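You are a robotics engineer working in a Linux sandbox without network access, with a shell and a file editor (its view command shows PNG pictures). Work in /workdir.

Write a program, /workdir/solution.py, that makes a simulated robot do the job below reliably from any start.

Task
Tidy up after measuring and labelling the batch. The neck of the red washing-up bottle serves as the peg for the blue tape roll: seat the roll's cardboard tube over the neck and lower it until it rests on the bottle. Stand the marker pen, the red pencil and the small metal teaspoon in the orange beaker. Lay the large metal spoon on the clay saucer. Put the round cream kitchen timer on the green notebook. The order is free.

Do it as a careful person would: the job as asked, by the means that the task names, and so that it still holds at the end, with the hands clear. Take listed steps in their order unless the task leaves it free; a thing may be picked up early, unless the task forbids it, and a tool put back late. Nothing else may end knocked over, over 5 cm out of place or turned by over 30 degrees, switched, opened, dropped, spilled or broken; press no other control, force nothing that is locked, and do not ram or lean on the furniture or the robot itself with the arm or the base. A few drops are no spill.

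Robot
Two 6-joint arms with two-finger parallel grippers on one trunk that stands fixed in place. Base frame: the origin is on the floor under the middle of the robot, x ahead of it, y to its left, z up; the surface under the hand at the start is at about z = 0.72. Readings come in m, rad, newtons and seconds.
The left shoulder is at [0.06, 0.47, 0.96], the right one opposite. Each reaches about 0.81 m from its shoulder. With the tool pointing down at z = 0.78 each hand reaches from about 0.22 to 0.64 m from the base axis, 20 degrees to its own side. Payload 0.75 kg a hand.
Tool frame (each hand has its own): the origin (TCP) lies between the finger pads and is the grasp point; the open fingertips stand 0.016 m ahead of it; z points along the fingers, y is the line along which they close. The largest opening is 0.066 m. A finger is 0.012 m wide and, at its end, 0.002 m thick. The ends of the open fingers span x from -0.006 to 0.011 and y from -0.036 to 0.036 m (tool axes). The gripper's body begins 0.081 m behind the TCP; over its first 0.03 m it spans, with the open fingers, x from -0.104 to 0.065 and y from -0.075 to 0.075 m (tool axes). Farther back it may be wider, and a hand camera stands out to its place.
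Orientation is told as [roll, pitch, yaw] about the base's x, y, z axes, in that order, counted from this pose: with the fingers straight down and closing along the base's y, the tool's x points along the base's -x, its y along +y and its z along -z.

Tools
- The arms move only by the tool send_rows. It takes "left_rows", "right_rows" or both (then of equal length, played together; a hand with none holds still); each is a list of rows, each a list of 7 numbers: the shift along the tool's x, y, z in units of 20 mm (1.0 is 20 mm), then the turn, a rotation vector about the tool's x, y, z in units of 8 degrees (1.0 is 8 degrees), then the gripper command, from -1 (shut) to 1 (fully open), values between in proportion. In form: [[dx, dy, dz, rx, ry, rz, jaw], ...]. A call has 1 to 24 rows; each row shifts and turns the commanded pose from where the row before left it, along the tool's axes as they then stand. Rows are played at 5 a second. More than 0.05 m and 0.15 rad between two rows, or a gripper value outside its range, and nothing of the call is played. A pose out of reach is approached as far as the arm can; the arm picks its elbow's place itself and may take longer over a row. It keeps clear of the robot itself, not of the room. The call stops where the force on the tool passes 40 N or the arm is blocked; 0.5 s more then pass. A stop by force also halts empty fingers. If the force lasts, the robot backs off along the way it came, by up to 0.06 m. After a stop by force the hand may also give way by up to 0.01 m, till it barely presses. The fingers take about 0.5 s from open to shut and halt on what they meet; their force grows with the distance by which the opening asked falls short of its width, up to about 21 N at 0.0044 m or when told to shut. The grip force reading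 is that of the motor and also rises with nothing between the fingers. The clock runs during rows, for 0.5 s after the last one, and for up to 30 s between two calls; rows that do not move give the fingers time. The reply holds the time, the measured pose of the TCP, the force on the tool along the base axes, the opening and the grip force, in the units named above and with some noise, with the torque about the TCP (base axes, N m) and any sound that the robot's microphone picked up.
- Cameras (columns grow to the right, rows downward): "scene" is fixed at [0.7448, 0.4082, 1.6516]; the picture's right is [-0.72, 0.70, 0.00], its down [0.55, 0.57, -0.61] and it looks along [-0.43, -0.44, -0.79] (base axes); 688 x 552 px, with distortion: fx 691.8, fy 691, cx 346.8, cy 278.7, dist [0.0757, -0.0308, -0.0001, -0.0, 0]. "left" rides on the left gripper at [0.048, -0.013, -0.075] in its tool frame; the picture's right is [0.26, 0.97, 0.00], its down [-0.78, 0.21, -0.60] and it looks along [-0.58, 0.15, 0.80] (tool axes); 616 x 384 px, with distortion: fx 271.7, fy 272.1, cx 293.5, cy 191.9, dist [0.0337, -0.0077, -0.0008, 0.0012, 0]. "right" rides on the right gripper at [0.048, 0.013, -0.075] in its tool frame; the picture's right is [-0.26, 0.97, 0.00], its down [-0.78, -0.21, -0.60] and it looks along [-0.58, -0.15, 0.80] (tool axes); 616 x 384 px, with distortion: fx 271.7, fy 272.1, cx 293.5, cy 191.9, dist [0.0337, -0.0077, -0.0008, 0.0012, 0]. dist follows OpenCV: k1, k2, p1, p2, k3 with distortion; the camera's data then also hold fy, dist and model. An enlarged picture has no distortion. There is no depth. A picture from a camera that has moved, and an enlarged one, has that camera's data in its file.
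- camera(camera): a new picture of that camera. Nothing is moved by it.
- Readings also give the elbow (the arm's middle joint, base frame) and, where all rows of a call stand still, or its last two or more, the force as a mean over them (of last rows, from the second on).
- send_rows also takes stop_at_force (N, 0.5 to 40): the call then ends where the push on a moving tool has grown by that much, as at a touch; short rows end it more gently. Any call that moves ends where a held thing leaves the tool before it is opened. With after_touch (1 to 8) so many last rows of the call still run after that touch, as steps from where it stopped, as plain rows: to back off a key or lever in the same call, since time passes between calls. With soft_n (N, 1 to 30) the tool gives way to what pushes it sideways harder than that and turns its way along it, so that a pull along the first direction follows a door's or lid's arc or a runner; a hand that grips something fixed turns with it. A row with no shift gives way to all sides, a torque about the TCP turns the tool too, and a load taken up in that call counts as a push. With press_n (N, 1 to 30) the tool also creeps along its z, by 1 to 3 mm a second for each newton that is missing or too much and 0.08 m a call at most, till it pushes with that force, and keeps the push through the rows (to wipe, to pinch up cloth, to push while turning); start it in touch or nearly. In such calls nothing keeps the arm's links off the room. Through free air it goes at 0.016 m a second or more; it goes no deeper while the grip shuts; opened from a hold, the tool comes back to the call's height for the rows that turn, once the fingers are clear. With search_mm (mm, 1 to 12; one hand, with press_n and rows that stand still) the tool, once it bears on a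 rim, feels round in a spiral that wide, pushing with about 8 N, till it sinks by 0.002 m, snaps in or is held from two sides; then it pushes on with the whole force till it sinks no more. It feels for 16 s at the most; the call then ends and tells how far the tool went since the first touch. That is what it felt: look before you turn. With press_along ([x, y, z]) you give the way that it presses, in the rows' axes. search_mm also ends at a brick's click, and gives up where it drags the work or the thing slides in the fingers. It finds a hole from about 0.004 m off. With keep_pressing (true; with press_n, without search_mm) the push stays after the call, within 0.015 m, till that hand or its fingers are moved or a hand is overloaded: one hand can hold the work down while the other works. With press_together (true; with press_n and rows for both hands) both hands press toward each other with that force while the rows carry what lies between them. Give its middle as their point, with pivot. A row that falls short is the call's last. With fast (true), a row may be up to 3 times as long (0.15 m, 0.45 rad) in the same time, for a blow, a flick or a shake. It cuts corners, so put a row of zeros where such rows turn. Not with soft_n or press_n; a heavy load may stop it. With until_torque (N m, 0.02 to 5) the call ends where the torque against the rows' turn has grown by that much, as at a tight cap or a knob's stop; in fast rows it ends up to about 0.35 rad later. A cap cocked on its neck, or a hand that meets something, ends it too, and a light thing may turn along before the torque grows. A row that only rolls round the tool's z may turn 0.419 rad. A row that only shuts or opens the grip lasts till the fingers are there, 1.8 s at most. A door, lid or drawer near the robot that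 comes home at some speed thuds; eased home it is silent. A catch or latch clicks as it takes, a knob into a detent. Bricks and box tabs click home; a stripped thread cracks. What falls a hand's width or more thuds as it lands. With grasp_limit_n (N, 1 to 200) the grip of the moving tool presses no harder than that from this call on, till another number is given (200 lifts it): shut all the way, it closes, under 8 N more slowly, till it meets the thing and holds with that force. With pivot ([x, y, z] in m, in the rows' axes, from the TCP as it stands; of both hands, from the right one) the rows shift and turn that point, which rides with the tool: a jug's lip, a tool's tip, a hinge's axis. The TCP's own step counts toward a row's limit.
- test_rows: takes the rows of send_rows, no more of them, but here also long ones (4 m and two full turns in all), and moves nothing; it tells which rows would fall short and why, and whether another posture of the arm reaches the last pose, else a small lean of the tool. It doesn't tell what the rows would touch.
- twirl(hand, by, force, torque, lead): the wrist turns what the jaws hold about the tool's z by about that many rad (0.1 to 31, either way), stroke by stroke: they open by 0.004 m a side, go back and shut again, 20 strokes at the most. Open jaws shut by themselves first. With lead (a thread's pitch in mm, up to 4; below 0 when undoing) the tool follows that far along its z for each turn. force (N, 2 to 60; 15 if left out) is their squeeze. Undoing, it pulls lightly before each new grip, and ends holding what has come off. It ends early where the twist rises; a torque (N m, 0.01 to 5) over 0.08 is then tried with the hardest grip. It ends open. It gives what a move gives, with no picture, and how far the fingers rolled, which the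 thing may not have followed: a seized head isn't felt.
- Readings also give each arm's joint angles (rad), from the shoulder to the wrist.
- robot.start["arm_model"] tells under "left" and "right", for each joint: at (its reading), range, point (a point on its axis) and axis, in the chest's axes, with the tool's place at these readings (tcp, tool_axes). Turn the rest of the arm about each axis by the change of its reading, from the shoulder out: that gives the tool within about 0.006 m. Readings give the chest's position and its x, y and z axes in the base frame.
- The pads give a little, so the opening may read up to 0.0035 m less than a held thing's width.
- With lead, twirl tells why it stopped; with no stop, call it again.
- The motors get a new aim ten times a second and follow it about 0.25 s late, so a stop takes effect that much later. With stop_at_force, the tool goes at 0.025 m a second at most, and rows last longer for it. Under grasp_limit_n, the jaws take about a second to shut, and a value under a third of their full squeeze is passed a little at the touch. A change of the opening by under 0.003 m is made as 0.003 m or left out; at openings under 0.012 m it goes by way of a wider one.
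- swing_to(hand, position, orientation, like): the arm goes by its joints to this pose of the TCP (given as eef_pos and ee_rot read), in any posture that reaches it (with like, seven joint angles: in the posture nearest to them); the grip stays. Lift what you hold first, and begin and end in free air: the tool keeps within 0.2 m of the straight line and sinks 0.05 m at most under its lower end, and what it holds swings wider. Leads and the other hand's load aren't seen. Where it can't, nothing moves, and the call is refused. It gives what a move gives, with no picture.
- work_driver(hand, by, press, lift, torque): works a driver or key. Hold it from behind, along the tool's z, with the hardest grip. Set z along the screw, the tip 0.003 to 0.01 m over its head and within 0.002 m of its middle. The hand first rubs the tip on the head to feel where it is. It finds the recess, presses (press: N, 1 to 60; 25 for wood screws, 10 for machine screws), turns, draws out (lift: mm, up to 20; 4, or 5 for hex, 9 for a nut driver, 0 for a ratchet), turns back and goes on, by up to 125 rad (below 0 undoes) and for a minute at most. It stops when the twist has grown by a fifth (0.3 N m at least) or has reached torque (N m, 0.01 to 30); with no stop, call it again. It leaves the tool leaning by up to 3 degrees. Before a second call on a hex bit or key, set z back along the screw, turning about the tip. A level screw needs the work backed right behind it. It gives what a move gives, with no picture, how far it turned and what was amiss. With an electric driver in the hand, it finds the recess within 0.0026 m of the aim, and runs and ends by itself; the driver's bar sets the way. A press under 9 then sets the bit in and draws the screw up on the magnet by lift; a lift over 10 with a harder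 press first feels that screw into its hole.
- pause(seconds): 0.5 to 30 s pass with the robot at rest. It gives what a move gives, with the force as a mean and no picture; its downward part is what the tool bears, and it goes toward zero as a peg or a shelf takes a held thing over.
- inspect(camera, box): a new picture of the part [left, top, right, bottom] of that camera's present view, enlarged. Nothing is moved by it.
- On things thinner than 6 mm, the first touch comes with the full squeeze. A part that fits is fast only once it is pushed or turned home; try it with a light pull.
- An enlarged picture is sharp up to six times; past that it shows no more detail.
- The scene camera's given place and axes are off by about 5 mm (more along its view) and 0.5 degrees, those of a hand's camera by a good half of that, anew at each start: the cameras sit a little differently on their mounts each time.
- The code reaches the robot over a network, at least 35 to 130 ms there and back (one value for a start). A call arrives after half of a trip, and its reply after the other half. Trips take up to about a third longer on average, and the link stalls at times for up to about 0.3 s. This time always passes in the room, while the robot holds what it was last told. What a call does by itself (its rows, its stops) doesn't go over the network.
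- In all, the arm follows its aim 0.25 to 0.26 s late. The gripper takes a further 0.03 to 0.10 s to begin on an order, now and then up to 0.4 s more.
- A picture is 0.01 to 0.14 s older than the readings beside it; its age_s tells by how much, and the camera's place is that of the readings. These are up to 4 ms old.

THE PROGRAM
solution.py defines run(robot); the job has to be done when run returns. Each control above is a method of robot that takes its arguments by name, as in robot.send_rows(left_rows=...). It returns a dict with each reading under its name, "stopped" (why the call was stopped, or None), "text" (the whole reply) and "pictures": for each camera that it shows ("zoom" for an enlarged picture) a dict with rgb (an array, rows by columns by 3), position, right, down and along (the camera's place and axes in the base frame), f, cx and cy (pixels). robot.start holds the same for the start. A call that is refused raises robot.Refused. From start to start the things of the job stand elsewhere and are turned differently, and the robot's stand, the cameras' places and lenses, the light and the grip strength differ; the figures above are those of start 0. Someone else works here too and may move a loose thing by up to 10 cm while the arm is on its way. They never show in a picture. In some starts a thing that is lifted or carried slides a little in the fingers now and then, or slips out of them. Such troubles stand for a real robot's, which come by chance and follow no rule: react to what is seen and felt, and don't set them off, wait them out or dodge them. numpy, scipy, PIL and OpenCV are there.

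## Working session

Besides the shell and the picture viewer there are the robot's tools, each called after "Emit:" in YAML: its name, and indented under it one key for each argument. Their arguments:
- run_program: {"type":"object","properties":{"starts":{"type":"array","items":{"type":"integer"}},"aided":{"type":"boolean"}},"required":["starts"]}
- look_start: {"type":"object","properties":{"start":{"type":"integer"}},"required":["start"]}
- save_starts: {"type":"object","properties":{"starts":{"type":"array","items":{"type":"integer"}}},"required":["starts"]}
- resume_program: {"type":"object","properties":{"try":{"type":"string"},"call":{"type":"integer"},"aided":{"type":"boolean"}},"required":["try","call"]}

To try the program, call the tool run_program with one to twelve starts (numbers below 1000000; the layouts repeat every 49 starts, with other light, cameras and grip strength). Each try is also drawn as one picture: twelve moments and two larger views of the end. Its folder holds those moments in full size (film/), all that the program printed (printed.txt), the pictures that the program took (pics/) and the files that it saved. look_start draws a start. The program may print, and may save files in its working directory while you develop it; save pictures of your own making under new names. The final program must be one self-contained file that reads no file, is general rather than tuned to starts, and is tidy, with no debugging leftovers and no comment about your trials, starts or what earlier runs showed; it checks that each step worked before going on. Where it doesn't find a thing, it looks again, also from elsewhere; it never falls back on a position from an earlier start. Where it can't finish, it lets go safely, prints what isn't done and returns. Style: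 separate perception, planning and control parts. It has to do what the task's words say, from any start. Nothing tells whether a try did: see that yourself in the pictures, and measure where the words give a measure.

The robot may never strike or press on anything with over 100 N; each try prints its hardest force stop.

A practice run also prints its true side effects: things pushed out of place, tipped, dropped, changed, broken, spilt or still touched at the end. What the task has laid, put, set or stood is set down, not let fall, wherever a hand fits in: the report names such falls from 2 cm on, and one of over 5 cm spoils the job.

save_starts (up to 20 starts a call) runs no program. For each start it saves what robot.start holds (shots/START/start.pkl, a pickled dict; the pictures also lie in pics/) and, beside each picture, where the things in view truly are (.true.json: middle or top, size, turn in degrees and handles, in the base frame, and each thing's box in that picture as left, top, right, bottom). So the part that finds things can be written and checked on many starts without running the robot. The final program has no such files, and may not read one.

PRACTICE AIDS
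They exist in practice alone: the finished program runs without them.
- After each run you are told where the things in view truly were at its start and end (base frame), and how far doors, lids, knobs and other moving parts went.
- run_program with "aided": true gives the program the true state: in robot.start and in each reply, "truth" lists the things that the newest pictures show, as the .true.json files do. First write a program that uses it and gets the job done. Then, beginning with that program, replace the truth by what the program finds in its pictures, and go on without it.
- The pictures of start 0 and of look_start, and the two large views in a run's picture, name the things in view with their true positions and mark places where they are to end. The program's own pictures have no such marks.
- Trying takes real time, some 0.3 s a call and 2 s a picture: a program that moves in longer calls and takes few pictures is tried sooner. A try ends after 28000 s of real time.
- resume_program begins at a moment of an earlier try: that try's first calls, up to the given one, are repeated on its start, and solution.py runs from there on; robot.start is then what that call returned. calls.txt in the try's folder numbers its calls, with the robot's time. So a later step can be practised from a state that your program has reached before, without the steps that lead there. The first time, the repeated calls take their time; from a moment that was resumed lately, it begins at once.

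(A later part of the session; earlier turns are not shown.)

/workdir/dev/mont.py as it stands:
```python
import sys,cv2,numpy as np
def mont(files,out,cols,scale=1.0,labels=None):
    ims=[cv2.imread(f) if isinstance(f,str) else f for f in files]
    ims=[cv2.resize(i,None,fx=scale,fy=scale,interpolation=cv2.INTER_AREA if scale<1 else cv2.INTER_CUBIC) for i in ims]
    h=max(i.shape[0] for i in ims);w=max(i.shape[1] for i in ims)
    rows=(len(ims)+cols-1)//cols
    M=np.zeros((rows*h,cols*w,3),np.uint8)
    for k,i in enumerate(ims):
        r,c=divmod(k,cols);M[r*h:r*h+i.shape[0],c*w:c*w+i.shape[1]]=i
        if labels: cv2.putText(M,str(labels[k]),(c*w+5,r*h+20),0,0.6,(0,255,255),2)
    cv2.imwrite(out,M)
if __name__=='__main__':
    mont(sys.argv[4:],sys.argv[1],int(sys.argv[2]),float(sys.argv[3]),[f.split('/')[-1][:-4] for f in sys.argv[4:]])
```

```bash
cd /workdir && cat src/p6_ctrl.py src/p7_job.py; cat dev/lib.py dev/show.py dev/ed.py; ls runs | tail -30
```

```text
# ======================================================================================
# Control
# ======================================================================================

class Arm:
    """Moves one arm by its joints, making up for the play that friction leaves in them."""

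    SIGNS = {"left": np.array([-1, 1, 1, -1, 1, -1]), "right": np.ones(6)}
    SLACK = np.array([0.001, 0.001, 0.0012, 0.003, 0.003, 0.005])

    def __init__(self, rig, side):
        self.rig, self.side = rig, side
        self.shoulder = np.array([0.06, 0.47 if side == "left" else -0.47, 0.96])
        self.nominal = self.model = Kinematics(self.shoulder)
        self.aim, self.jaw = self.q, 1.0
        self.lag, self.adrift = self.usual_lag(self.q), False

    def reading(self, name):
        return self.rig.reply[f"{self.side}_{name}"]

    @property
    def read_pose(self):
        return pose(Rotation.from_euler("xyz", self.reading("ee_rot")).as_matrix() @ DOWN, self.reading("eef_pos"))

    @property
    def q(self):
        """Joint readings, sharpened by the finer reading of the tool's pose."""
        q = np.delete(self.reading("joint angles"), 2) * self.SIGNS[self.side]
        weight = np.r_[[1.0] * 3, [4.0] * 3]
        J = self.nominal.jacobian(q) * weight[:, None]
        miss = twist_between(self.nominal.forward(q), self.read_pose) * weight
        return q + np.linalg.solve(J.T @ J + 0.1 * np.eye(6), J.T @ miss)

    @property
    def pose(self):
        return self.model.forward(self.q)

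    @property
    def opening(self):
        return self.reading("gripper_width")

    def rows(self, aims):
        T = self.nominal.forward(np.vstack([self.aim, aims]))
        step = inverse(T[:-1]) @ T[1:]
        return np.c_[step[:, :3, 3] / 0.02, to_rotvec(step[:, :3, :3]) / np.radians(8), np.full(len(step), self.jaw)]

    def play(self, aims, **options):
        """Send joint aims, one for each row."""
        for first in range(0, len(aims), 24):
            part = aims[first:first + 24]
            self.rig.call("send_rows", **{f"{self.side}_rows": self.rows(part).tolist()}, **options)
            self.aim = part[-1]
            if self.rig.reply["stopped"]:
                self.aim, self.lag, self.adrift = self.q, self.usual_lag(self.q), True
                raise Trouble(f"the {self.side} arm was stopped: {self.rig.reply['stopped']}")

    @staticmethod
    def usual_lag(q):
        """Reading minus aim, for joints that last moved backward and forward. Friction grows with the load."""
        reach = abs(0.62 * np.sin(q[1] + 0.2) + 0.38 * np.sin(q[1] + q[2]))
        return np.array([[0.002, 0.010 + 0.026 * reach ** 2, 0.006, 0.004, 0.005, 0.004],
                         [-0.002, -0.009, -0.008, -0.004, -0.003, -0.004]])

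    def in_rows(self, start, end):
        """Aims from one to another in even steps, each short enough for a row."""
        for parts in range(1, 100):
            aims = np.linspace(start, end, parts + 1)
            T = self.nominal.forward(aims)
            twists = twist_between(T[:-1], T[1:])
            if max(norm(twists[:, :3]).max() / 0.145, norm(twists[:, 3:]).max() / 0.048, np.abs(aims[1] - start).max() / 0.2) < 1:
                return list(aims[1:])

    def follow(self, path, speed=0.2):
        """Go through postures at a speed (m/s), starting and ending softly."""
        corners = np.vstack([self.q, path])
        along = np.r_[0, np.cumsum(effort(np.diff(corners, axis=0)) + 1e-9)]
        count = int(1.25 * along[-1] / (0.2 * speed)) + 1
        pace = np.minimum(np.minimum(np.arange(count) + 0.5, count - 0.5 - np.arange(count)), 2.5)
        marks = np.cumsum(pace) / pace.sum() * along[-1]
        aims, reached, way = [self.aim], corners[0].copy(), np.zeros(6)
        for mark in marks:
            q = np.array([np.interp(mark, along, joint) for joint in corners.T])
            moves = np.abs(q - reached) > self.SLACK
            way[moves], reached[moves] = np.sign(q - reached)[moves], q[moves]
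            gone = np.clip(mark / 0.1 - 0.5, 0, 1)
            lag = (1 - gone) * self.lag + gone * self.usual_lag(q)
            aims += self.in_rows(aims[-1], np.where(way == 0, aims[-1], reached - np.where(way > 0, lag[1], lag[0])))
        self.play(np.array(aims[1:]))
        surprise = np.where(way == 0, 0, self.q - self.aim - np.where(way > 0, lag[1], lag[0]))
        self.lag = lag + surprise
        self.adrift |= effort(self.lag - self.usual_lag(q)).max() > 0.03

    def settle(self, T, within=0.0012, tries=6):
        """Correct the last millimetres toward a pose; its position counts more than its turn."""
        weight = np.r_[[0.06] * 3, [1.0] * 3]
        for _ in range(tries):
            miss = twist_between(self.pose, T) * weight
            if norm(miss[3:]) < within and norm(miss[:3]) < 1.5 * within:
                return
            J = self.model.jacobian(self.q) * weight[:, None]
            self.follow([self.q + np.linalg.solve(J.T @ J + 0.04 ** 2 * np.eye(6), J.T @ miss)], 0.05)

    def retake_aim(self):
        """After the arm was stopped or held back, the robot's aim is not known exactly; a swing on the spot sets it anew."""
        q = self.q
        T = self.nominal.forward(q)
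        turned = Rotation.from_matrix(T[:3, :3] @ DOWN).as_euler("xyz")
        joints = np.insert(q * self.SIGNS[self.side], 2, 0)
        self.rig.call("swing_to", hand=self.side, position=T[:3, 3].tolist(), orientation=turned.tolist(), like=joints.tolist())
        self.aim, self.lag, self.adrift = q, self.usual_lag(q), False

    def set_jaws(self, opening, **options):
        self.jaw = 2 * np.clip(opening / FULL_OPENING, 0, 1) - 1
        self.play(np.array([self.aim] * 2), **options)

    def balls(self):
        """Balls that cover the whole arm as it stands."""
        hand = carried(self.pose, np.vstack(hand_balls(self.side, self.opening)))
        return np.vstack([hand, link_balls(self.model, self.q)])


class Rig:
    """The robot: its arms, its cameras and what is known of their errors."""

    def __init__(self, robot):
        self.robot, self.reply = robot, robot.start
        self.arms = {side: Arm(self, side) for side in SIDES}
        pictures = robot.start["pictures"]
        mounts = {side: inverse(arm.read_pose) @ told_pose(pictures[side]) for side, arm in self.arms.items()}
        shoulders = {side: arm.shoulder for side, arm in self.arms.items()}
        self.calibration = Calibration(told_pose(pictures["scene"]), shoulders, mounts)
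        self.overview = View(pictures["scene"], self.calibration.scene)
        self.lenses = {side: View(pictures[side], mounts[side]) for side in SIDES}
        for side, lens in self.lenses.items():
            lens.hide(np.vstack(hand_balls(side, FULL_OPENING)))
        self.grain, self.cameras = None, []

    def ask(self, name, **arguments):
        try:
            return getattr(self.robot, name)(**arguments)
        except self.robot.Refused as refusal:
            raise Trouble(f"the robot refused {name}: {refusal}") from refusal

    def call(self, name, **arguments):
        self.reply = self.ask(name, **arguments)

    def view(self, picture, side, q=None):
        """A view without the arms. Its camera's pose keeps up with the calibration."""
        view = View(picture, self.calibration.camera(side, q))
        self.cameras.append((view.T, side, q))
        for arm in self.arms.values():
            view.hide(arm.balls())
        return view

    def scene_view(self, points, enlarged=None):
        """An enlarged scene picture round these points, put together from parts where one is too coarse."""
        pixels, size = self.overview.project(points), self.overview.size
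        pixels = np.clip(pixels[pixels[:, 0] > -999], 0, size)
        low, high = pixels.min(0), pixels.max(0)
        part = (size * np.clip(((high - low) / size).max(), 1 / 6, 1 / (enlarged or 1))).astype(int)
        starts = [np.linspace(a, b - s, int(np.ceil((b - a - s) / (s - 8))) + 1) if b - a > s + 1 else [(a + b - s) / 2]
                  for a, b, s in zip(low, high, part)]
        corners = [np.clip(corner, 0, size - part).astype(int) for corner in product(*starts)]
        counts = [((pixels >= c) & (pixels <= c + part)).all(1).sum() for c in corners]
        pictures = [self.ask("inspect", camera="scene", box=np.r_[c, c + part].tolist())["pictures"]["zoom"]
                    for c, count in zip(corners, counts) if count >= 0.1 * max(counts)]
        return self.view(stitched(pictures), "scene")

    def hand_view(self, arm):
        """A picture from a hand. Where it shows enough of the table, it also improves the calibration."""
        view = self.view(self.ask("camera", camera=arm.side)["pictures"][arm.side], arm.side, arm.q)
        scene, doubt = self.calibration.scene, self.calibration.doubt(arm.side, arm.q)
        rays = self.grain.register(view, scene, doubt, 55) or self.grain.register(view, scene, 0.01 + 1.5 * doubt, 90)
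        if rays:
            self.calibration.add(arm.side, arm.q, *rays)
            for each in self.arms.values():
                each.model = self.calibration.model(each.side)
            for T, side, q in self.cameras:
                T[:] = self.calibration.camera(side, q)
        return view


# ======================================================================================
# The job
# ======================================================================================

PARK = np.array([0, -0.9, 2.2, 0, 1.6, 0])


class Worker:
    """Looks, plans and moves, one chore and one arm at a time, and checks each step."""

    ROUNDS, ATTEMPTS = 3, 5

    def __init__(self, robot):
        self.rig, self.world, self.chores = Rig(robot), World(), all_chores()
        self.arms = list(self.rig.arms.values())
        self.held, self.hold, self.taken_from = None, None, None
        self.tours, self.backdrop = 0, None

    # ---------------------------------------------------------------- moving

    def space(self, arm, extra=()):
        load = carried(self.hold, self.world.shapes[self.held].balls) if self.held else NO_BALLS
        return Space(arm.side, arm.model, self.world.obstacles(arm.side, [self.held]) + list(extra), arm.opening, load)

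    def go(self, arm, q, extra=()):
        if arm.adrift:
            with tolerated():
                arm.retake_aim()
        arm.follow(self.space(arm, extra).route(arm.q, q), 0.2 if self.held else 0.3)

    def slide(self, arm, poses, speed):
        """Take the tool straight from pose to pose."""
        path = [arm.q]
        for T in poses:
            path += list(line(arm.model, path[-1], T))
        arm.follow(path[1:], speed)

    def rise(self, arm, height):
        self.slide(arm, [shift(UP * height) @ arm.pose], 0.08)

    def park(self, arm):
        """Out of the way and out of the scene camera's sight, with the jaws open."""
        other = next(each for each in self.arms if each is not arm)
        for attempt in range(3):
            with tolerated():
                if attempt:
                    self.rise(arm, 0.04)
                if effort(arm.q - PARK) > 0.05:
                    self.go(arm, PARK, as_prisms(other.balls()[::2]))
                if arm.jaw < 1:
                    arm.set_jaws(FULL_OPENING)
                return
        raise Trouble(f"the {arm.side} arm cannot get out of the way")

    # ---------------------------------------------------------------- looking

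    def table_view(self):
        area = raster((0.17, -0.62), (0.78, 0.45), 0.02).reshape(-1, 3)
        self.backdrop = self.rig.scene_view(np.vstack([area, area[area[:, 0] > 0.45] + UP * 0.22]), 3)
        return self.backdrop

    def tour(self, arm, targets, count, calibrating=False):
        """Hand pictures that show the targets from close by or, while calibrating, teach most about the arm."""
        self.tours += 1
        postures, sharpness = lookouts(self.space(arm), self.rig.lenses[arm.side], targets, self.tours)
        views, wanted = [], np.ones(len(targets))
        for k in range(count):
            if not sharpness.any():
                break
            worth = -0.25 * effort(postures - arm.q)
            if calibrating:
                worth += np.log(np.minimum((sharpness > 0).sum(1), 200) + 1) * (1.2 if k < 3 else 0.7)
                worth += np.log(self.rig.calibration.doubt(arm.side, postures))
            else:
                worth += np.log(sharpness @ wanted + 1e-6)
                wanted *= 1 - sharpness[worth.argmax()]
            q = postures[worth.argmax()]
            apart = effort(postures - q) > (0.12 if calibrating else 0.25)
            postures, sharpness = postures[apart], sharpness[apart]
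            with tolerated():
                self.go(arm, q)
                views.append(self.rig.hand_view(arm))
        self.park(arm)
        return views

    def explore(self):
        """Find everything, and learn where the hands truly are."""
        rig, world = self.rig, self.world
        for arm in self.arms:
            self.park(arm)
        before = self.table_view()
        world.survey([before], world.things)
        rig.grain = GrainMap(before)
        for name in world.poses:
            rig.grain.leave_out(corners_of(world.solids(name)))
        grain = rig.grain.points[::25, ::25][rig.grain.seen[::25, ::25]]
        views = [view for arm in self.arms for view in self.tour(arm, grain, 8, calibrating=True)]
        self.world = world = World()
        world.survey([before] + views, world.shapes)
        world.survey([self.table_view()], world.things)
        self.seek(world.shapes)
        world.unexplored.clear()

    def seek(self, names):
        """Look from several sides at those of these things that are little known, and sweep the table for missing ones."""
        views = self.make_sure(names)
        missing = [name for name in names if not self.world.knows(name)]
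        if missing:
            table = raster((0.2, -0.6), (0.7, 0.42), 0.03).reshape(-1, 3)
            views += [view for arm in self.arms for view in self.tour(arm, table, 6)]
            self.world.survey([self.table_view()] + views, missing)
            self.make_sure(missing)

    def make_sure(self, names):
        world, views = self.world, []
        for name in names:
            if world.knows(name) and name not in BYSTANDERS and len(world.witnesses[name]) < 3:
                arm = self.rig.arms["left" if world.poses[name][1, 3] > 0 else "right"]
                views += self.tour(arm, corners_of(world.solids(name))[::6], 3)
                world.refine(name, [self.table_view()] + views)
        return views

    def look(self, arm, name, at_load=False):
        """Look closely at a thing and, if asked, at how the hand holds its load. Tells how far the thing has moved."""
        world, before = self.world, self.world.poses[name]
        points = np.vstack([before[:3, 3] + circle(12) * 0.15, corners_of(world.solids(name)), arm.pose[:3, 3] + UP * 0.04])
        for _ in range(2):
            hand, scene = self.rig.hand_view(arm), self.rig.scene_view(points)
            if at_load:
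                views = world.unobscured(self.held, [scene.since(self.backdrop), hand], name)
                self.hold = search_in_hand(world.shapes[self.held], views, arm.pose, self.hold)
            if self.held:
                world.poses[self.held] = arm.pose @ self.hold
            if name == self.held:
                return 0.0
            world.track(name, [scene, hand], follow=self.held is not None)
            if world.knows(name):
                return displacement(world.shapes[name], before, world.poses[name])
        raise Trouble(f"the {name} is not where it was")

    # ---------------------------------------------------------------- taking and setting down

    def replan(self, chore, arm, plan, goal):
        """The plan as it fits the newest look, or a new one if it has become much worse."""
        planner = Planner(self.world, chore, arm, goal)
        kept = planner.plan(plan.genes, self.hold)
        if kept.cost < min(plan.cost + 2, HOPELESS):
            return replace(kept, cost=plan.cost)
        plan = cheapest([planner], self.hold)
        if plan is None:
            raise Trouble(f"the {arm.side} arm has no way to move the {chore.thing}")
        return plan

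    def take(self, chore, arm, plan, goal):
        world = self.world
        for _ in range(5):
            self.go(arm, plan.taking[0])
            self.look(arm, chore.thing)
            plan = self.replan(chore, arm, plan, goal)
            if effort(plan.taking[0] - arm.q) < 0.04:
                break
        else:
            raise Trouble(f"there is no steady way to take the {chore.thing}")
        arm.set_jaws(chore.opening)
        self.close_in(chore, arm, plan, 0.028)
        self.look(arm, chore.thing)
        if self.close_in(chore, arm, plan, 0.008) > 0.004 or not self.grip(chore, arm, plan):
            world.bad_grasps[chore.thing].append(plan.hold)
            raise Trouble(f"the {arm.side} hand did not get the {chore.thing}")
        self.taken_from = world.poses[chore.thing]
        hold = inverse(arm.pose) @ self.taken_from
        self.held, self.hold = chore.thing, pose(plan.hold[:3, :3], np.where(EY, plan.hold[:3, 3], hold[:3, 3]))
        self.rise(arm, 0.05)
        self.check_grip(arm)
        return plan

    def close_in(self, chore, arm, plan, short):
        """Bring the tool to its grasp, but for a distance short of it. Tells by how much it misses that place."""
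        grasp = self.world.poses[chore.thing] @ inverse(plan.hold)
        T = shift(unit(chore.approach(grasp)) * short) @ grasp
        self.slide(arm, [T], 0.06)
        if short > 0:
            arm.settle(T)
        return norm(arm.pose[:3, 3] - T[:3, 3])

    def grip(self, chore, arm, plan):
        """Go the last bit and shut the jaws in two steps, so that they meet the thing softly. Tells whether they have it."""
        self.close_in(chore, arm, plan, -chore.dive)
        arm.set_jaws(chore.widths[1])
        arm.set_jaws(0)
        return chore.widths[0] < arm.opening < chore.widths[1]

    def check_grip(self, arm):
        """The jaws tell whether the load is still there, and whether a flat handle has rolled over in them."""
        if arm.opening < EMPTY:
            raise Trouble(f"the {self.held} has slipped out of the grip")
        if arm.opening < 0.0035:
            self.hold = rolled_flat(self.world.shapes[self.held], self.hold)

    def set_down(self, chore, arm, plan, goal):
        world, watched = self.world, chore.host if goal is None else chore.thing
        for _ in range(6):
            plan = self.replan(chore, arm, plan, goal)
            self.go(arm, plan.setting[0])
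            self.check_grip(arm)
            world.poses[self.held] = arm.pose @ self.hold
            moved = self.look(arm, watched, at_load=True) > 0.006
            plan = self.replan(chore, arm, plan, goal)
            if moved or effort(plan.setting[0] - arm.q) > 0.04:
                continue
            way = arm.model.forward(plan.setting[:-3])
            self.slide(arm, way[:1], 0.06)
            arm.settle(way[0], 0.002)
            self.slide(arm, way[1:], 0.08)
            arm.settle(way[-1], 0.002, 3)
            self.check_grip(arm)
            if self.look(arm, watched) < 0.008:
                break
            self.slide(arm, way[::-1], 0.08)
        else:
            raise Trouble(f"the {watched} does not stay in place")
        final, *retreat = arm.model.forward(Planner(world, chore, arm, goal).plan(plan.genes, self.hold).setting[-3:])
        self.slide(arm, [final], 0.04)
        arm.settle(final, 0.0015, 2)
        self.check_grip(arm)
        if goal is None:
            world.suppose_on(chore.thing, chore.host, chore.rests(inverse(world.poses[chore.host]) @ arm.pose @ self.hold))
        else:
            world.suppose(chore.thing, goal)
        self.held = self.hold = None
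        arm.set_jaws(chore.loosened)
        self.slide(arm, retreat, 0.06)

    def back_off(self, arm):
        """Straight up, till the load is above whatever it is in or on."""
        height = 0.04
        if self.held:
            space, balls = self.space(arm), carried(arm.pose @ self.hold, self.world.shapes[self.held].balls)
            heights = np.arange(0.02, 0.16, 0.01)
            beside = np.vstack([np.zeros(3), circle(8) * 0.02])
            gaps = space.gap(carried(shift(beside + heights[:, None, None] * UP), balls)).min(1)
            height = heights[np.argmax(gaps > 0.005)]
        self.rise(arm, height)

    def recover(self, chore, arm):
        """What is still in the grip goes to its host by another way, or else back onto the table. Then the hand lets go."""
        goals = [None, None, self.taken_from, *free_places(self.world, chore.thing, 6)] if self.held else []
        while self.held and arm.opening > EMPTY and goals:
            goal = goals.pop(0)
            with tolerated():
                self.back_off(arm)
                plan = cheapest([Planner(self.world, chore, arm, goal)], self.hold)
                if plan and (goal is not None or self.world.knows(chore.host)):
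                    return self.set_down(chore, arm, plan, goal)
        if self.held:
            self.world.suppose(self.held, self.taken_from)
            self.held = self.hold = None
        if arm.opening < chore.loosened:
            arm.set_jaws(chore.loosened)
        self.back_off(arm)

    # ---------------------------------------------------------------- the whole

    def attempt(self, chore):
        """One move of a thing, and a look at what came of it."""
        self.seek([chore.host, chore.thing])
        for name in (chore.host, chore.thing):
            if not self.world.knows(name):
                raise Impasse(f"the {name} is not to be seen")
        plan, goal = next_move(self.world, chore, self.arms)
        arm = self.rig.arms[plan.side]
        try:
            self.set_down(chore, arm, self.take(chore, arm, plan, goal), goal)
        except Trouble as trouble:
            print(trouble)
            with tolerated():
                self.recover(chore, arm)
        self.park(arm)
        self.world.survey([self.table_view()], self.world.things)

    def work(self):
        self.explore()
        for chore in self.chores * self.ROUNDS:
            with tolerated(Impasse):
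                for _ in range(self.ATTEMPTS):
                    if not self.world.done(chore):
                        self.attempt(chore)


def run(robot):
    worker = Worker(robot)
    with tolerated():
        worker.work()
    for chore in worker.chores:
        if not worker.world.done(chore):
            print(f"not done: the {chore.thing} is not known to be on or in the {chore.host}")
import glob
def load(pattern='p[0-9]*.py'):
    g={'__name__':'lib'}
    import sys,types
    m=types.ModuleType('sol');sys.modules['sol']=m
    for f in sorted(glob.glob('/workdir/src/'+pattern)):
        exec(compile(open(f).read(),f,'exec'),m.__dict__)
    return m
S=load()
globals().update({k:v for k,v in S.__dict__.items() if not k.startswith('__')})
np.set_printoptions(precision=3,suppress=True,linewidth=220)
import pickle
class FakeRobot:
    def __init__(s,start): s.start=start
def load_log(run):
    d=pickle.load(open(f'/workdir/dev/data/{run}.pkl' if isinstance(run,int) else '/workdir/runs/%s/log.pkl'%run,'rb'))
    for e in d['trace']:
        if 'picture' in e and e['picture']['rgb'].ndim==1: e['picture']['rgb']=cv2.imdecode(e['picture']['rgb'],1)
    return d
from mont import mont
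def calibrated(run,count=99):
    d=load_log(run);rig=Rig(FakeRobot(d['start']));cal=rig.calibration;cal.errors=d['errors']
    for a in rig.arms.values(): a.model=cal.model(a.side)
    views=[]
    for e in d['trace']:
        c=e.get('camera')
        if c is None or c=='full' or len(views)>=count: continue
        rig.reply=e['reply']
        v=View(e['picture'],cal.scene if c=='scene' else cal.camera(c,rig.arms[c].q));v.cam=c;v.about=e.get('about');v.reply=e['reply']
        [v.hide(a.balls()) for a in rig.arms.values()];views.append(v)
    return d,rig,views
def tpose(t,z=TABLE): return pose(turn(2,np.radians(t['yaw'])),[*t['centre'][:2],z])
def plane_img(v,T,ur,vr,res,ax=(0,1),off=0.0,step=0.01):
    U,V=np.meshgrid(np.arange(ur[0],ur[1],res),np.arange(vr[1],vr[0],-res));P=np.zeros(U.shape+(3,))+off
    P[...,ax[0]]=U;P[...,ax[1]]=V
    im,seen=v.sample(v.rgb,apply(T,P.reshape(-1,3)).reshape(P.shape));im=im[...,::-1].copy()
    if step:
        from geo import grid
        grid(im,ur,vr,res,step)
    return im,seen.mean()
RUNS={0:'006_start0',1:'007_start1',2:'007_start2',3:'007_start3',4:'007_start4',5:'008_start5',**{k:'009_start%d'%k for k in range(6,10)},**{k:'010_start%d'%k for k in range(10,20)}}
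def truths(d):
    """truth by name at start, and latest at each entry"""
    return {t['name']:t for t in d['start']['truth']}
NAMES={'bottle':'washing-up liquid','beaker':'orange beaker','timer':'kitchen timer','tape':'masking tape','saucer':'plant saucer','notebook':'notebook','marker':'marker pen','pencil':'pencil','spoon':'spoon','teaspoon':'teaspoon'}
def draw(v,shape,T,im=None,gap=0.0012):
    """edge elements coloured by their contrast"""
    if im is None: im=np.ascontiguousarray(np.clip(v.rgb[...,::-1],0,255).astype(np.uint8))
    at,tg,col,c2,fr,bk,sp,sl=np.moveaxis(shape.outline,1,0);sight=apply(inverse(T),v.eye[None])-at;n=unit(np.cross(tg,sight));r=(sl[:,0]+abs((n*sp).sum(1)))[:,None]
    c,s=contrasts(v,shape.outline,T[None],gap)
    for p,ci,si in zip(v.project(apply(T,at+n*r)),c[0],s[0]):
        if si: cv2.circle(im,tuple((p*16).astype(int).tolist()),20,(0,255,0) if ci>0.5 else (0,255,255) if ci>0.1 else (255,0,255),-1,cv2.LINE_AA,4)
    return im
def crop(v,im,T,half=0.11,z=0.02,out=300):
    c=T[:3,3]+UP*z;p=v.project(c[None])[0];h=half*v.focal[0]/norm(c-v.eye);s=out/2/h
    return cv2.warpAffine(im,np.array([[s,0,out/2-p[0]*s],[0,s,out/2-p[1]*s]]),(out,out),flags=cv2.INTER_CUBIC if s>1 else cv2.INTER_AREA)
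def true_pose(k,d,name): return pickle.load(open('/workdir/dev/gauge.pkl','rb'))[k]@tpose(truths(d)[NAMES[name]])
def load_dump(run):
    run=glob.glob('/workdir/runs/%s*'%run)[0] if isinstance(run,str) else run
    return pickle.load(open(run+'/dump.pkl','rb'))
def unpack(p):
    rgb=cv2.imdecode(p['rgb'],1);v=View(dict(rgb=rgb,f=p['focal'][0],fy=p['focal'][1],cx=p['centre'][0],cy=p['centre'][1],dist=p['lens']),p['T']);v.source=p['source']
    v.range=cv2.imdecode(p['mask'],0).astype(np.float32)*9;return v
def world_of(e,after=False):
    w=World();w.poses=dict(e['after' if after else 'poses']);w.hosts=dict(e['hosts']);w.doubted=set(e['doubted']);w.unexplored=set();return w
def plain(v): return np.ascontiguousarray(np.clip(v.rgb[...,::-1],0,255).astype(np.uint8))
"""show.py run:dumps:thing[:half[:p]] ...  -> m.png (p = plain, without outlines)"""
from lib import *
import sys
SH=all_shapes();ims=[];lab=[];C={}
for a in sys.argv[1:]:
    run,ns,name,*r=a.split(':')
    if run not in C: C[run]=load_dump(run)
    for n in map(int,ns.split(',')):
        e=C[run][n];P=dict(e.get('after',e['poses']))
        if 'in_hand' in e: P[e['held']]=e['in_hand']
        T=P.get(name,e['poses'].get(name))
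        for p in e['views'][:2]:
            v=unpack(p);im=plain(v)
            if len(r)<2:
                for m in {name,e['held']}|{g for g,h in e['hosts'].items() if h==name}:
                    if m in P: draw(v,SH[m],P[m],im)
            hand=v.source[0]!='scene'
            ims.append(cv2.resize(im[:,116:500],(350,350)) if hand else crop(v,im,T,float(r[0]) if r else 0.11,SH[name].height*0.6,350));lab.append('%s#%d'%(run[4:],n))
mont(ims,'m.png',min(4,len(ims)),1,lab)
def sub(f,a,b):
    f='/workdir/src/'+f if '/' not in f else f
    s=open(f).read();assert s.count(a)>=1,(f,a);open(f,'w').write(s.replace(a,b))
def between(f,a,b,new):
    """replace from the start of a up to (not including) b; b=None means the end"""
    f='/workdir/src/'+f if '/' not in f else f
    s=open(f).read();i=s.index(a);j=len(s) if b is None else s.index(b,i+1);open(f,'w').write(s[:i]+new+s[j:])
009_start7
009_start8
009_start9
010_start10
010_start11
010_start12
010_start13
010_start14
010_start15
010_start16
010_start17
010_start18
010_start19
011_start1
012_start1
013_start2
013_start3
013_start5
014_start12
014_start17
014_start2
015_start17
016_start17
017_start12
018_start0
018_start1
018_start12
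018_start17
018_start4
018_start6
```

```bash
cd /workdir && cat runs/018_start6/log.txt | cut -c1-190; ls runs/018_start6 runs/018_start6/pics | head -30; du -sh runs; df -h . | tail -1
```

```text
  30    retake left moved -1,0,-1
  76    retake right moved -0,0,-0
 165 PLAN timer  right 0.3 [0.85 0.63 0.52]
 187    shut call 79 w 60.7 tcp 485,-303,27
 189    take call 80 w 60.7 true 486,-307,60 yaw -160.0 tilt 1 
 224   #4 in hand 0.31 resid -4,4,-6 tilt+1
 225   #4 track notebook here 0.97/1.1 other 0.98 by 2 at 325,-400,0 yaw 169 moved 0.0  
 233   #5 track notebook here 0.98/1.1 other 0.98 by 1 at 324,-400,0 yaw 169 moved 0.5  
 243    set_down call 93 w  true 324,-395,30 yaw 155.0 tilt 0 thought 326,-399,43
 257   #6 confirm timer 0.80 at 322,-397,13 yaw 169 moved 4.5  true 324,-395,30 yaw 155.0 tilt 0
 259 PLAN tape  left 1.7 [0.07 0.12 0.31]
 268   #7 track tape here -0.01/0.9 other 0.91 by 71 at 355,71,0 yaw 0 moved 0.0 DOUBT true 425,84,12 yaw 145.0 tilt 0
 271   #8 track tape here -0.00/0.9 other 0.91 by 71 at 355,71,0 yaw 0 moved 0.0 DOUBT true 425,84,12 yaw 145.0 tilt 0
 271 PRINT the tape is not where it was
 286   #9 track tape here -0.01/0.7 other 0.93 by 71 at 425,81,0 yaw 0 moved 70.6  true 425,84,12 yaw 145.0 tilt 0
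 318   #10 refine tape s 0.72/2.4 at 424,81,0 yaw 0 moved 0.3  
 320 PLAN tape  left 1.7 [0.13 0.11 0.03]
 342    shut call 157 w 19.8 tcp 392,113,22
 345    take call 158 w 19.8 true 422,88,54 yaw 145.0 tilt 1 
 355   #13 in hand 0.93 resid 1,-6,-0 tilt+5 -> shift 2,1,7 swing 5 resid 1,-1,4 tilt+3
 544   #14 in hand 0.93 resid 2,-3,4 tilt+3 -> shift 2,-0,0 swing 1 resid 1,-1,3 tilt+2
 722    set_down call 175 w  true 595,149,140 yaw -159.0 tilt 6 thought 593,142,140
 742   #16 confirm tape 0.95 at 594,144,128 yaw 83 moved 2.6  
 743 PLAN spoon  left 1.7 [0.57 0.78 0.62]
 756   #17 track spoon here 0.71/1.6 other 0.72 by 1 at 235,113,0 yaw 86 moved 1.3  
 765   #18 track spoon here 0.72/1.4 other 0.72 by 0 at 235,114,0 yaw 86 moved 0.2  
 771    shut call 201 w 1.8 tcp 238,83,18
 773    take call 202 w 1.8 true 242,117,57 yaw 75.0 tilt 68 
 774 PLAN spoon  left 2.1 [0.57 0.   0.27]
 783   #19 in hand 0.23 resid 4,-7,1 tilt+1
 783   #19 track saucer here 0.91/0.9 other 0.91 by 0 at 374,256,0 yaw 0 moved 0.3  
 795   #20 track saucer here 0.87/0.8 other 0.86 by 1 at 374,256,0 yaw 0 moved 0.3  
 801    set_down call 214 w  true 343,227,27 yaw 20.0 tilt 20 thought 342,232,23
 821   #21 confirm spoon 0.80 at 341,225,15 yaw 20 moved 29.2  true 343,227,27 yaw 20.0 tilt 20
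 825 PLAN teaspoon  right 0.2 [0.63 0.5  0.49]
 835   #22 track teaspoon here 0.82/1.2 other 0.83 by 1 at 314,-222,0 yaw 170 moved 0.4  
 845   #23 track teaspoon here 0.81/1.2 other 0.80 by 1 at 314,-222,0 yaw 171 moved 0.4  
 852    shut call 244 w 8.0 tcp 370,-232,16
 855    take call 245 w 8.0 true 313,-223,52 yaw 171.0 tilt 2 
 866   #24 in hand 0.71 resid -0,-0,2 tilt+0 -> shift 0,-0,-2 swing 1 resid 1,1,1 tilt+1
 867   #24 track beaker here 0.75/0.7 other 0.77 by 1 at 556,-5,0 yaw 0 moved 0.5  
 881   #25 track beaker here 0.67/1.0 other 0.67 by 0 at 556,-5,0 yaw 0 moved 0.1  
 891    set_down call 260 w  true 571,10,69 yaw -128.0 tilt 69 thought 567,7,70
 918 PLAN marker  right 2.0 [0.61 0.44 0.19]
 949    shut call 293 w 19.0 tcp 326,-80,21
 951    take call 294 w 19.0 true 381,-78,53 yaw -179.0 tilt 1 
 965   #29 in hand 0.73 resid 1,-1,-1 tilt-1
 965   #29 track beaker here 0.74/0.9 other 0.75 by 1 at 556,-5,0 yaw 0 moved 0.2  
 981   #30 track beaker here 0.68/0.8 other 0.66 by 1 at 556,-5,0 yaw 0 moved 0.8  
 990    set_down call 309 w  true 552,8,69 yaw 77.0 tilt 68 thought 531,-11,69
1018 PLAN pencil  right 0.6 [0.41 0.39 0.24]
1031   #32 track pencil here 0.89/0.5 other 0.90 by 1 at 313,-29,0 yaw 179 moved 0.6  
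1044   #33 track pencil here 0.86/0.5 other 0.86 by 0 at 313,-29,0 yaw 179 moved 0.0  
1050    shut call 341 w 6.5 tcp 376,-29,15
1052    take call 342 w 6.5 true 313,-28,48 yaw -180.0 tilt 1 
1056 PRINT the right arm was stopped: stopped in row 10 (right hand): the held thing left the tool
1060    retake right moved -0,-1,-4
1084   #34 track pencil here -0.00/0.8 other 0.89 by 130 at 421,43,0 yaw -174 moved 129.7  true 423,46,4 yaw -174.0 tilt 18
1128   #35 refine pencil s 0.78/2.7 at 421,43,0 yaw -174 moved 0.5  
1133 PLAN pencil  left 0.6 [0.46 0.47 0.21]
1156    shut call 394 w 6.0 tcp 357,33,15
1159    take call 395 w 6.0 true 421,47,47 yaw -174.0 tilt 21 
1178   #38 in hand 0.31 resid -4,4,1 tilt+2
1178   #38 track beaker here 0.21/0.7 other 0.62 by 3 at 556,-5,0 yaw 0 moved 0.0 DOUBT true 558,-3,58 yaw 23.0 tilt 0
1181   #39 in hand 0.37 resid -4,4,1 tilt+2
1181   #39 track beaker here 0.21/0.7 other 0.60 by 3 at 556,-5,0 yaw 0 moved 0.0 DOUBT true 558,-3,58 yaw 23.0 tilt 0
1181 PRINT the beaker is not where it was
1185 PLAN pencil  left 0.3 [0.4  0.68 0.04]
1190 PLAN pencil  left 0.3 [0.4  0.68 0.04]
1193 PLAN pencil relay left 0.0 [0.69 0.65 0.69]
1206   #40 in hand 0.83 resid -1,1,-0 tilt+40 -> shift -1,1,3 swing -0 resid 0,2,3 tilt+40
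1223    set_down call 417 w  true 425,47,4 yaw -174.0 tilt 36 thought 421,43,4
1249   #41 track beaker here 0.33/0.7 other 0.61 by 3 at 556,-5,0 yaw 0 moved 0.0 DOUBT true 558,-3,58 yaw 23.0 tilt 0
1249   #41 find beaker s 0.53/0.7 at 554,-8,0 yaw 0 moved 3.0  
1249   #41 track pencil here 0.57/0.8 other 0.71 by 2 at 421,43,0 yaw -174 moved 0.0  
1295   #42 refine beaker s 0.54/2.1 at 554,-8,0 yaw 0 moved 0.4  
1336   #43 refine pencil s 0.75/3.9 at 424,44,0 yaw -174 moved 3.3  
1340 PLAN pencil  left 0.6 [0.53 0.49 0.23]
1368    shut call 488 w 5.5 tcp 361,36,15
1370    take call 489 w 5.5 true 423,49,47 yaw -174.0 tilt 39 
1387   #46 in hand 0.54 resid 0,-1,0 tilt+8
1397   #47 track beaker here 0.07/0.6 other 0.46 by 17 at 554,-8,0 yaw 0 moved 0.0 DOUBT true 553,15,58 yaw 9.0 tilt 0
1400   #48 track beaker here 0.05/0.6 other 0.46 by 17 at 554,-8,0 yaw 0 moved 0.0 DOUBT true 553,15,58 yaw 9.0 tilt 0
1400 PRINT the beaker is not where it was
1406 PLAN pencil  left 0.4 [0.36 0.   0.79]
1411 PLAN pencil  left 0.4 [0.36 0.   0.79]
1414 PLAN pencil relay left 0.0 [0.69 0.65 0.69]
1429   #49 in hand 0.86 resid 3,-20,-2 tilt+42 -> shift 0,1,2 swing -1 resid 3,-20,-1 tilt+41
1451    set_down call 523 w  true 425,49,4 yaw -175.0 tilt 18 thought 424,44,4
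1472   #50 track beaker here 0.02/0.7 other 0.56 by 17 at 550,9,0 yaw 0 moved 17.5  true 553,15,58 yaw 9.0 tilt 0
1472   #50 track pencil here 0.74/0.6 other 0.93 by 2 at 424,44,0 yaw -174 moved 0.0  
1520   #51 refine beaker s 0.49/2.3 at 550,9,0 yaw 0 moved 0.0 DOUBT true 553,15,58 yaw 9.0 tilt 0
1565   #52 refine pencil s 0.68/3.2 at 423,45,0 yaw -175 moved 1.9  
1669 PLAN pencil  left 0.5 [0.46 0.53 0.31]
1692    shut call 637 w 6.0 tcp 364,38,15
1694    take call 638 w 6.0 true 423,49,47 yaw -174.0 tilt 17 
1710   #56 in hand 0.78 resid -2,-1,-0 tilt+2
1724   #57 track beaker here 0.06/0.6 other 0.52 by 13 at 549,24,0 yaw 0 moved 13.3  true 552,29,58 yaw -4.0 tilt 0
1733   #58 in hand 0.69 resid -0,-2,1 tilt+4 -> shift -1,0,1 swing -1 resid -1,-1,0 tilt+3
1746   #59 track beaker here 0.71/0.6 other 0.69 by 1 at 548,24,0 yaw 0 moved 0.6  
1756    set_down call 666 w  true 562,54,83 yaw 13.0 tilt 85 thought 556,54,86
1778 end, calls 681 MB 1043
runs/018_start6:
calls.txt
dump.pkl
film
film.png
log.txt
pics
printed.txt
solution.py

runs/018_start6/pics:
000_left.json
000_left.png
000_right.json
000_right.png
000_scene.json
000_scene.png
006_zoom.json
006_zoom.png
007_zoom.json
007_zoom.png
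008_zoom.json
008_zoom.png
009_zoom.json
009_zoom.png
010_zoom.json
010_zoom.png
011_zoom.json
011_zoom.png
012_zoom.json
1.9G	runs
/dev/vda        252G  3.7G   78G   5% /
```

```bash
cd /workdir/dev && python show.py 018_start6:38,46,47,56,57,59:beaker:0.16 && echo ok
```

```text
ok
```

View /workdir/dev/m.png

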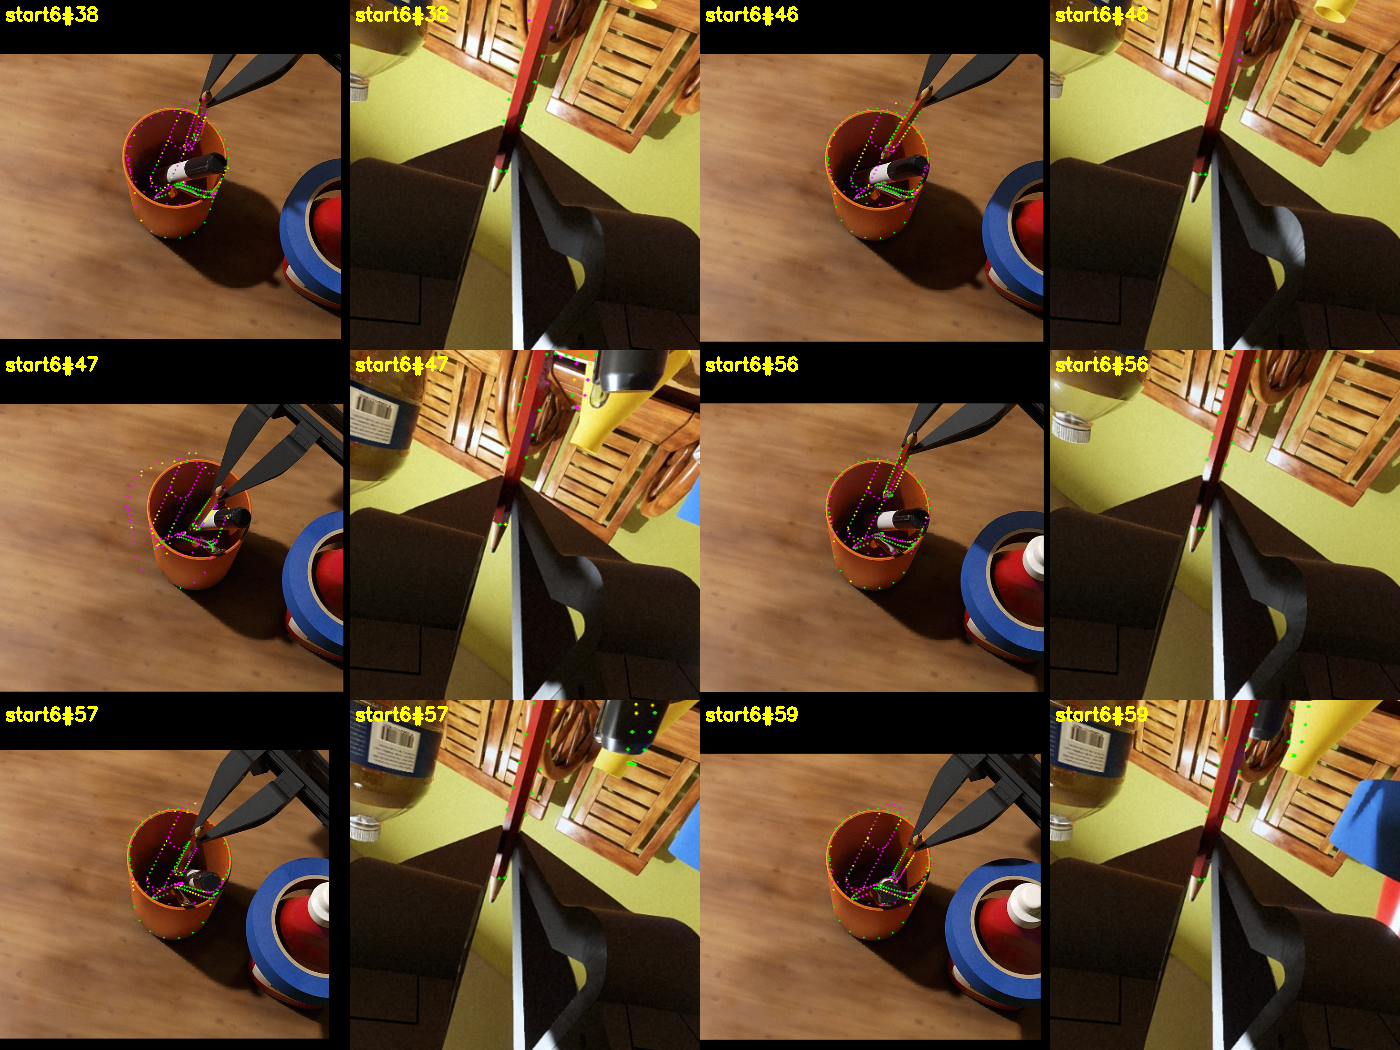

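```bash
cd /workdir && ls -t dev/*.py | head -8; cat dev/t36.py; grep -n -E "PRINT|set_down|beaker|SOUND" runs/018_start17/log.txt | cut -c1-170;  grep -n -E "PRINT|set_down|beaker|SOUND" runs/018_start4/log.txt | cut -c1-170
```

```text
dev/debug.py
dev/t27.py
dev/t37.py
dev/t36.py
dev/t35.py
dev/t34.py
dev/t33.py
dev/show.py
from lib import *
import sys,time
CH={c.thing:c for c in all_chores()}
def leanings(c,sign):
    ring,foot,cross,roll=combinations([0.4,1],np.arange(8)*np.pi/4,np.arange(0,2*np.pi,0.1),np.arange(4)*np.pi/2)
    feet=level_vector(ring*(0.033-c.foot_radius*0.6),foot)+UP*BEAKER_FLOOR
    tilt=(level_vector(0.0415-c.radius,cross)-feet*[1,1,0])/(BEAKER_RIM-BEAKER_FLOOR)
    tilt=unit(tilt)*np.arctan(norm(tilt))[:,None]
    axes=tilted(tilt)@turn(2,roll)@turn(1,-sign*np.pi/2)
    return pose(axes,feet)@shift(sign*EX*c.half_length-UP*c.radius)
def anyway(shape):
    return shape
ims=[];lab=[]
for run in ['014_start2','014_start17','014_start12','013_start2','013_start3','013_start5']:
    D=load_dump(run);tables=[n for n,e in enumerate(D) if len(e['views'])==1]
    for a,b in zip(tables,tables[1:]):
        e=D[b];new=[k for k in e['hosts'] if e['hosts'][k]=='beaker' and k not in D[a]['hosts']]
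        if not new: continue
        w=world_of(e,True);w.doubted=set()
        v=unpack(e['views'][0]).since(unpack(D[a]['views'][0]));B=w.poses['beaker']
        v.range[v.cover(corners_of(w.solids('beaker')))>v.cover(apply(B,circle(24)*0.0415+UP*BEAKER_RIM))]=0
        out=[]
        for name in ('teaspoon','marker','pencil'):
            sh=w.shapes[name];sign=np.sign(e['poses'][name][2,0]) if name in new else -1
            t0=time.time()
            moves=np.vstack([np.c_[np.zeros((3,3)),np.eye(3)],np.c_[np.eye(3)[1:]/sh.width,np.zeros((2,3))]])
            s=strongest(polish(sh,[v],T,moves) for T in likeliest(sh,[v],B@leanings(CH[name],sign)))
            t=e.get('truth',{}).get(NAMES[name])
            err=norm(apply(s.T,UP[None]*sh.height/2)[0]-t['centre'])*1000 if t and name in new else -1
            out.append('%s%s %.2f/%.2f%s'%('*' if name in new else '',name[:3],s.fit,s.shown,' err %.0f'%err if err>=0 else ''))
            if name in new:
                im=np.clip(128+100*(v.tones-np.median(v.tones,(0,1)))[...,::-1],0,255).astype(np.uint8);im[v.range==0]//=3
                ims.append(crop(v,draw(v,sh,s.T,np.ascontiguousarray(im)),B,0.075,0.12,260));lab.append(run[1:3]+run[9:]+name[:3])
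        print(run,b,*out)
mont(ims,'m.png',6,1,lab)
6: 236    set_down call 84 w  true 356,-317,30 yaw 40.0 tilt 0 thought 359,-318,43
13: 276 PRINT no free way for the left arm
16: 320    set_down call 122 w  true 525,183,139 yaw 104.0 tilt 6 thought 531,181,140
20: 704 PRINT the left arm was stopped: stopped in row 8 (left hand): the held thing left the tool
28: 828    set_down call 202 w  true 489,333,26 yaw 12.0 tilt 8 thought 497,330,23
38: 923    set_down call 239 w  true 423,-36,7 yaw 20.0 tilt 5 thought 427,-38,6
45:1073    set_down call 301 w  true 628,44,64 yaw 42.0 tilt 123 thought 620,32,69
50:1163 PRINT the left arm was stopped: stopped in row 1 (left hand): the force on the tool passed its limit at 40 N (the readings are from after the stop)
56:1254    set_down call 387 w  true 638,37,79 yaw -62.0 tilt 76 thought 651,35,79
6: 232    set_down call 87 w  true 362,-487,30 yaw -102.0 tilt 0 thought 363,-486,43
13: 294    set_down call 124 w  true 632,99,141 yaw -25.0 tilt 1 thought 629,99,140
21: 726    set_down call 162 w  true 433,301,27 yaw -72.0 tilt 20 thought 426,303,23
28: 787   #21 track beaker here 0.64/0.5 other 0.58 by 2 at 572,-27,0 yaw 0 moved 0.2  
29: 794    set_down call 200 w  true 591,-17,70 yaw -150.0 tilt 72 thought 588,-17,71
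34: 854    set_down call 240 w  true 575,-21,67 yaw 40.0 tilt 62 thought 579,-23,65
40: 914   #31 track beaker here 0.24/0.4 other 0.56 by 12 at 575,-38,0 yaw 0 moved 11.7  true 574,-27,58 yaw 64.0 tilt 0
42: 931   #33 track beaker at 575,-41,0 yaw 0 moved 2.9  
43: 938    set_down call 294 w  true 595,-37,79 yaw -138.0 tilt 60 thought 598,-64,87
44: 951   #34 track beaker here 0.40/0.5 other 0.71 by 4 at 574,-36,0 yaw 0 moved 4.4  true 576,-36,58 yaw 68.0 tilt 0
```

```bash
cd /workdir && sed -n '9,16p;39,60p' runs/018_start17/log.txt | cut -c1-190; awk 'NR>=318 && NR<=350' runs/018_start17/calls.txt | cut -c1-200
```

```text
 257   #7 track tape here 0.90/0.8 other 0.90 by 1 at 363,184,0 yaw 0 moved 0.4  
 262   #8 track tape here 0.93/0.8 other 0.93 by 0 at 363,184,0 yaw 0 moved 0.0  
 269    shut call 109 w 18.2 tcp 400,151,26
 271    take call 110 w 18.2 true 360,189,59 yaw 171.0 tilt 1 
 276 PRINT no free way for the left arm
 283 PLAN tape  left 0.9 [0.18 0.55 0.1 ]
 302   #9 in hand 0.95 resid 2,-1,1 tilt+0 -> shift 1,0,1 swing -0 resid -0,-0,1 tilt-0
 320    set_down call 122 w  true 525,183,139 yaw 104.0 tilt 6 thought 531,181,140
 941   #24 track teaspoon here 0.90/1.0 other 0.88 by 2 at 427,-38,0 yaw 19 moved 0.0  
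 990   #25 refine teaspoon s 0.75/3.5 at 426,-38,0 yaw 18 moved 0.8  
 993 PLAN teaspoon  right 0.9 [0.75 0.52 0.07]
1034    shut call 285 w 8.1 tcp 367,-57,17
1037    take call 286 w 8.1 true 419,-37,32 yaw 19.0 tilt 18 
1050   #28 in hand 0.18 resid 12,10,5 tilt+16
1073    set_down call 301 w  true 628,44,64 yaw 42.0 tilt 123 thought 620,32,69
1092 PLAN marker  left 1.0 [0.79 0.45 0.01]
1118    shut call 323 w 19.2 tcp 432,77,17
1121    take call 324 w 19.2 true 491,69,51 yaw 169.0 tilt 1 
1135   #33 in hand 0.69 resid -0,-1,-1 tilt+0
1163 PRINT the left arm was stopped: stopped in row 1 (left hand): the force on the tool passed its limit at 40 N (the readings are from after the stop)
1167    retake left moved -1,0,-4
1186 PLAN pencil  left 1.4 [0.49 0.34 0.29]
1219    shut call 372 w 5.7 tcp 361,9,17
1221    take call 373 w 5.5 true 297,-8,51 yaw 17.0 tilt 19 
1236   #38 in hand 0.48 resid 1,-0,-1 tilt+2
1254    set_down call 387 w  true 638,37,79 yaw -62.0 tilt 76 thought 651,35,79
1271 end, calls 397 MB 967
318 620.7 s camera
319 621.8 s inspect
320 623.6 s send_rows
321 624.9 s send_rows
322 626.3 s send_rows
323 627.7 s send_rows
324 630.0 s send_rows
325 637.3 s send_rows
326 639.4 s send_rows
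327 639.8 s camera
328 640.5 s inspect
329 642.1 s send_rows
330 643.4 s send_rows
331 645.9 s send_rows
332 647.0 s send_rows
333 648.0 s send_rows
334 649.1 s send_rows
335 649.5 s camera
336 650.2 s inspect
337 652.5 s send_rows
338 653.9 s send_rows
339 655.6 s send_rows
340 656.7 s send_rows
341 658.0 s send_rows
342 659.9 s send_rows
343 661.0 s swing_to
344 666.7 s send_rows
345 668.5 s send_rows
346 670.1 s send_rows
347 670.4 s inspect
348 670.9 s inspect
349 671.4 s inspect
350 671.8 s inspect
```

```bash
cd /workdir/dev && python show.py 018_start17:30,33,34,36,38:beaker:0.16 018_start4:30,31,33:beaker:0.16 && echo ok
```

```text
ok
```

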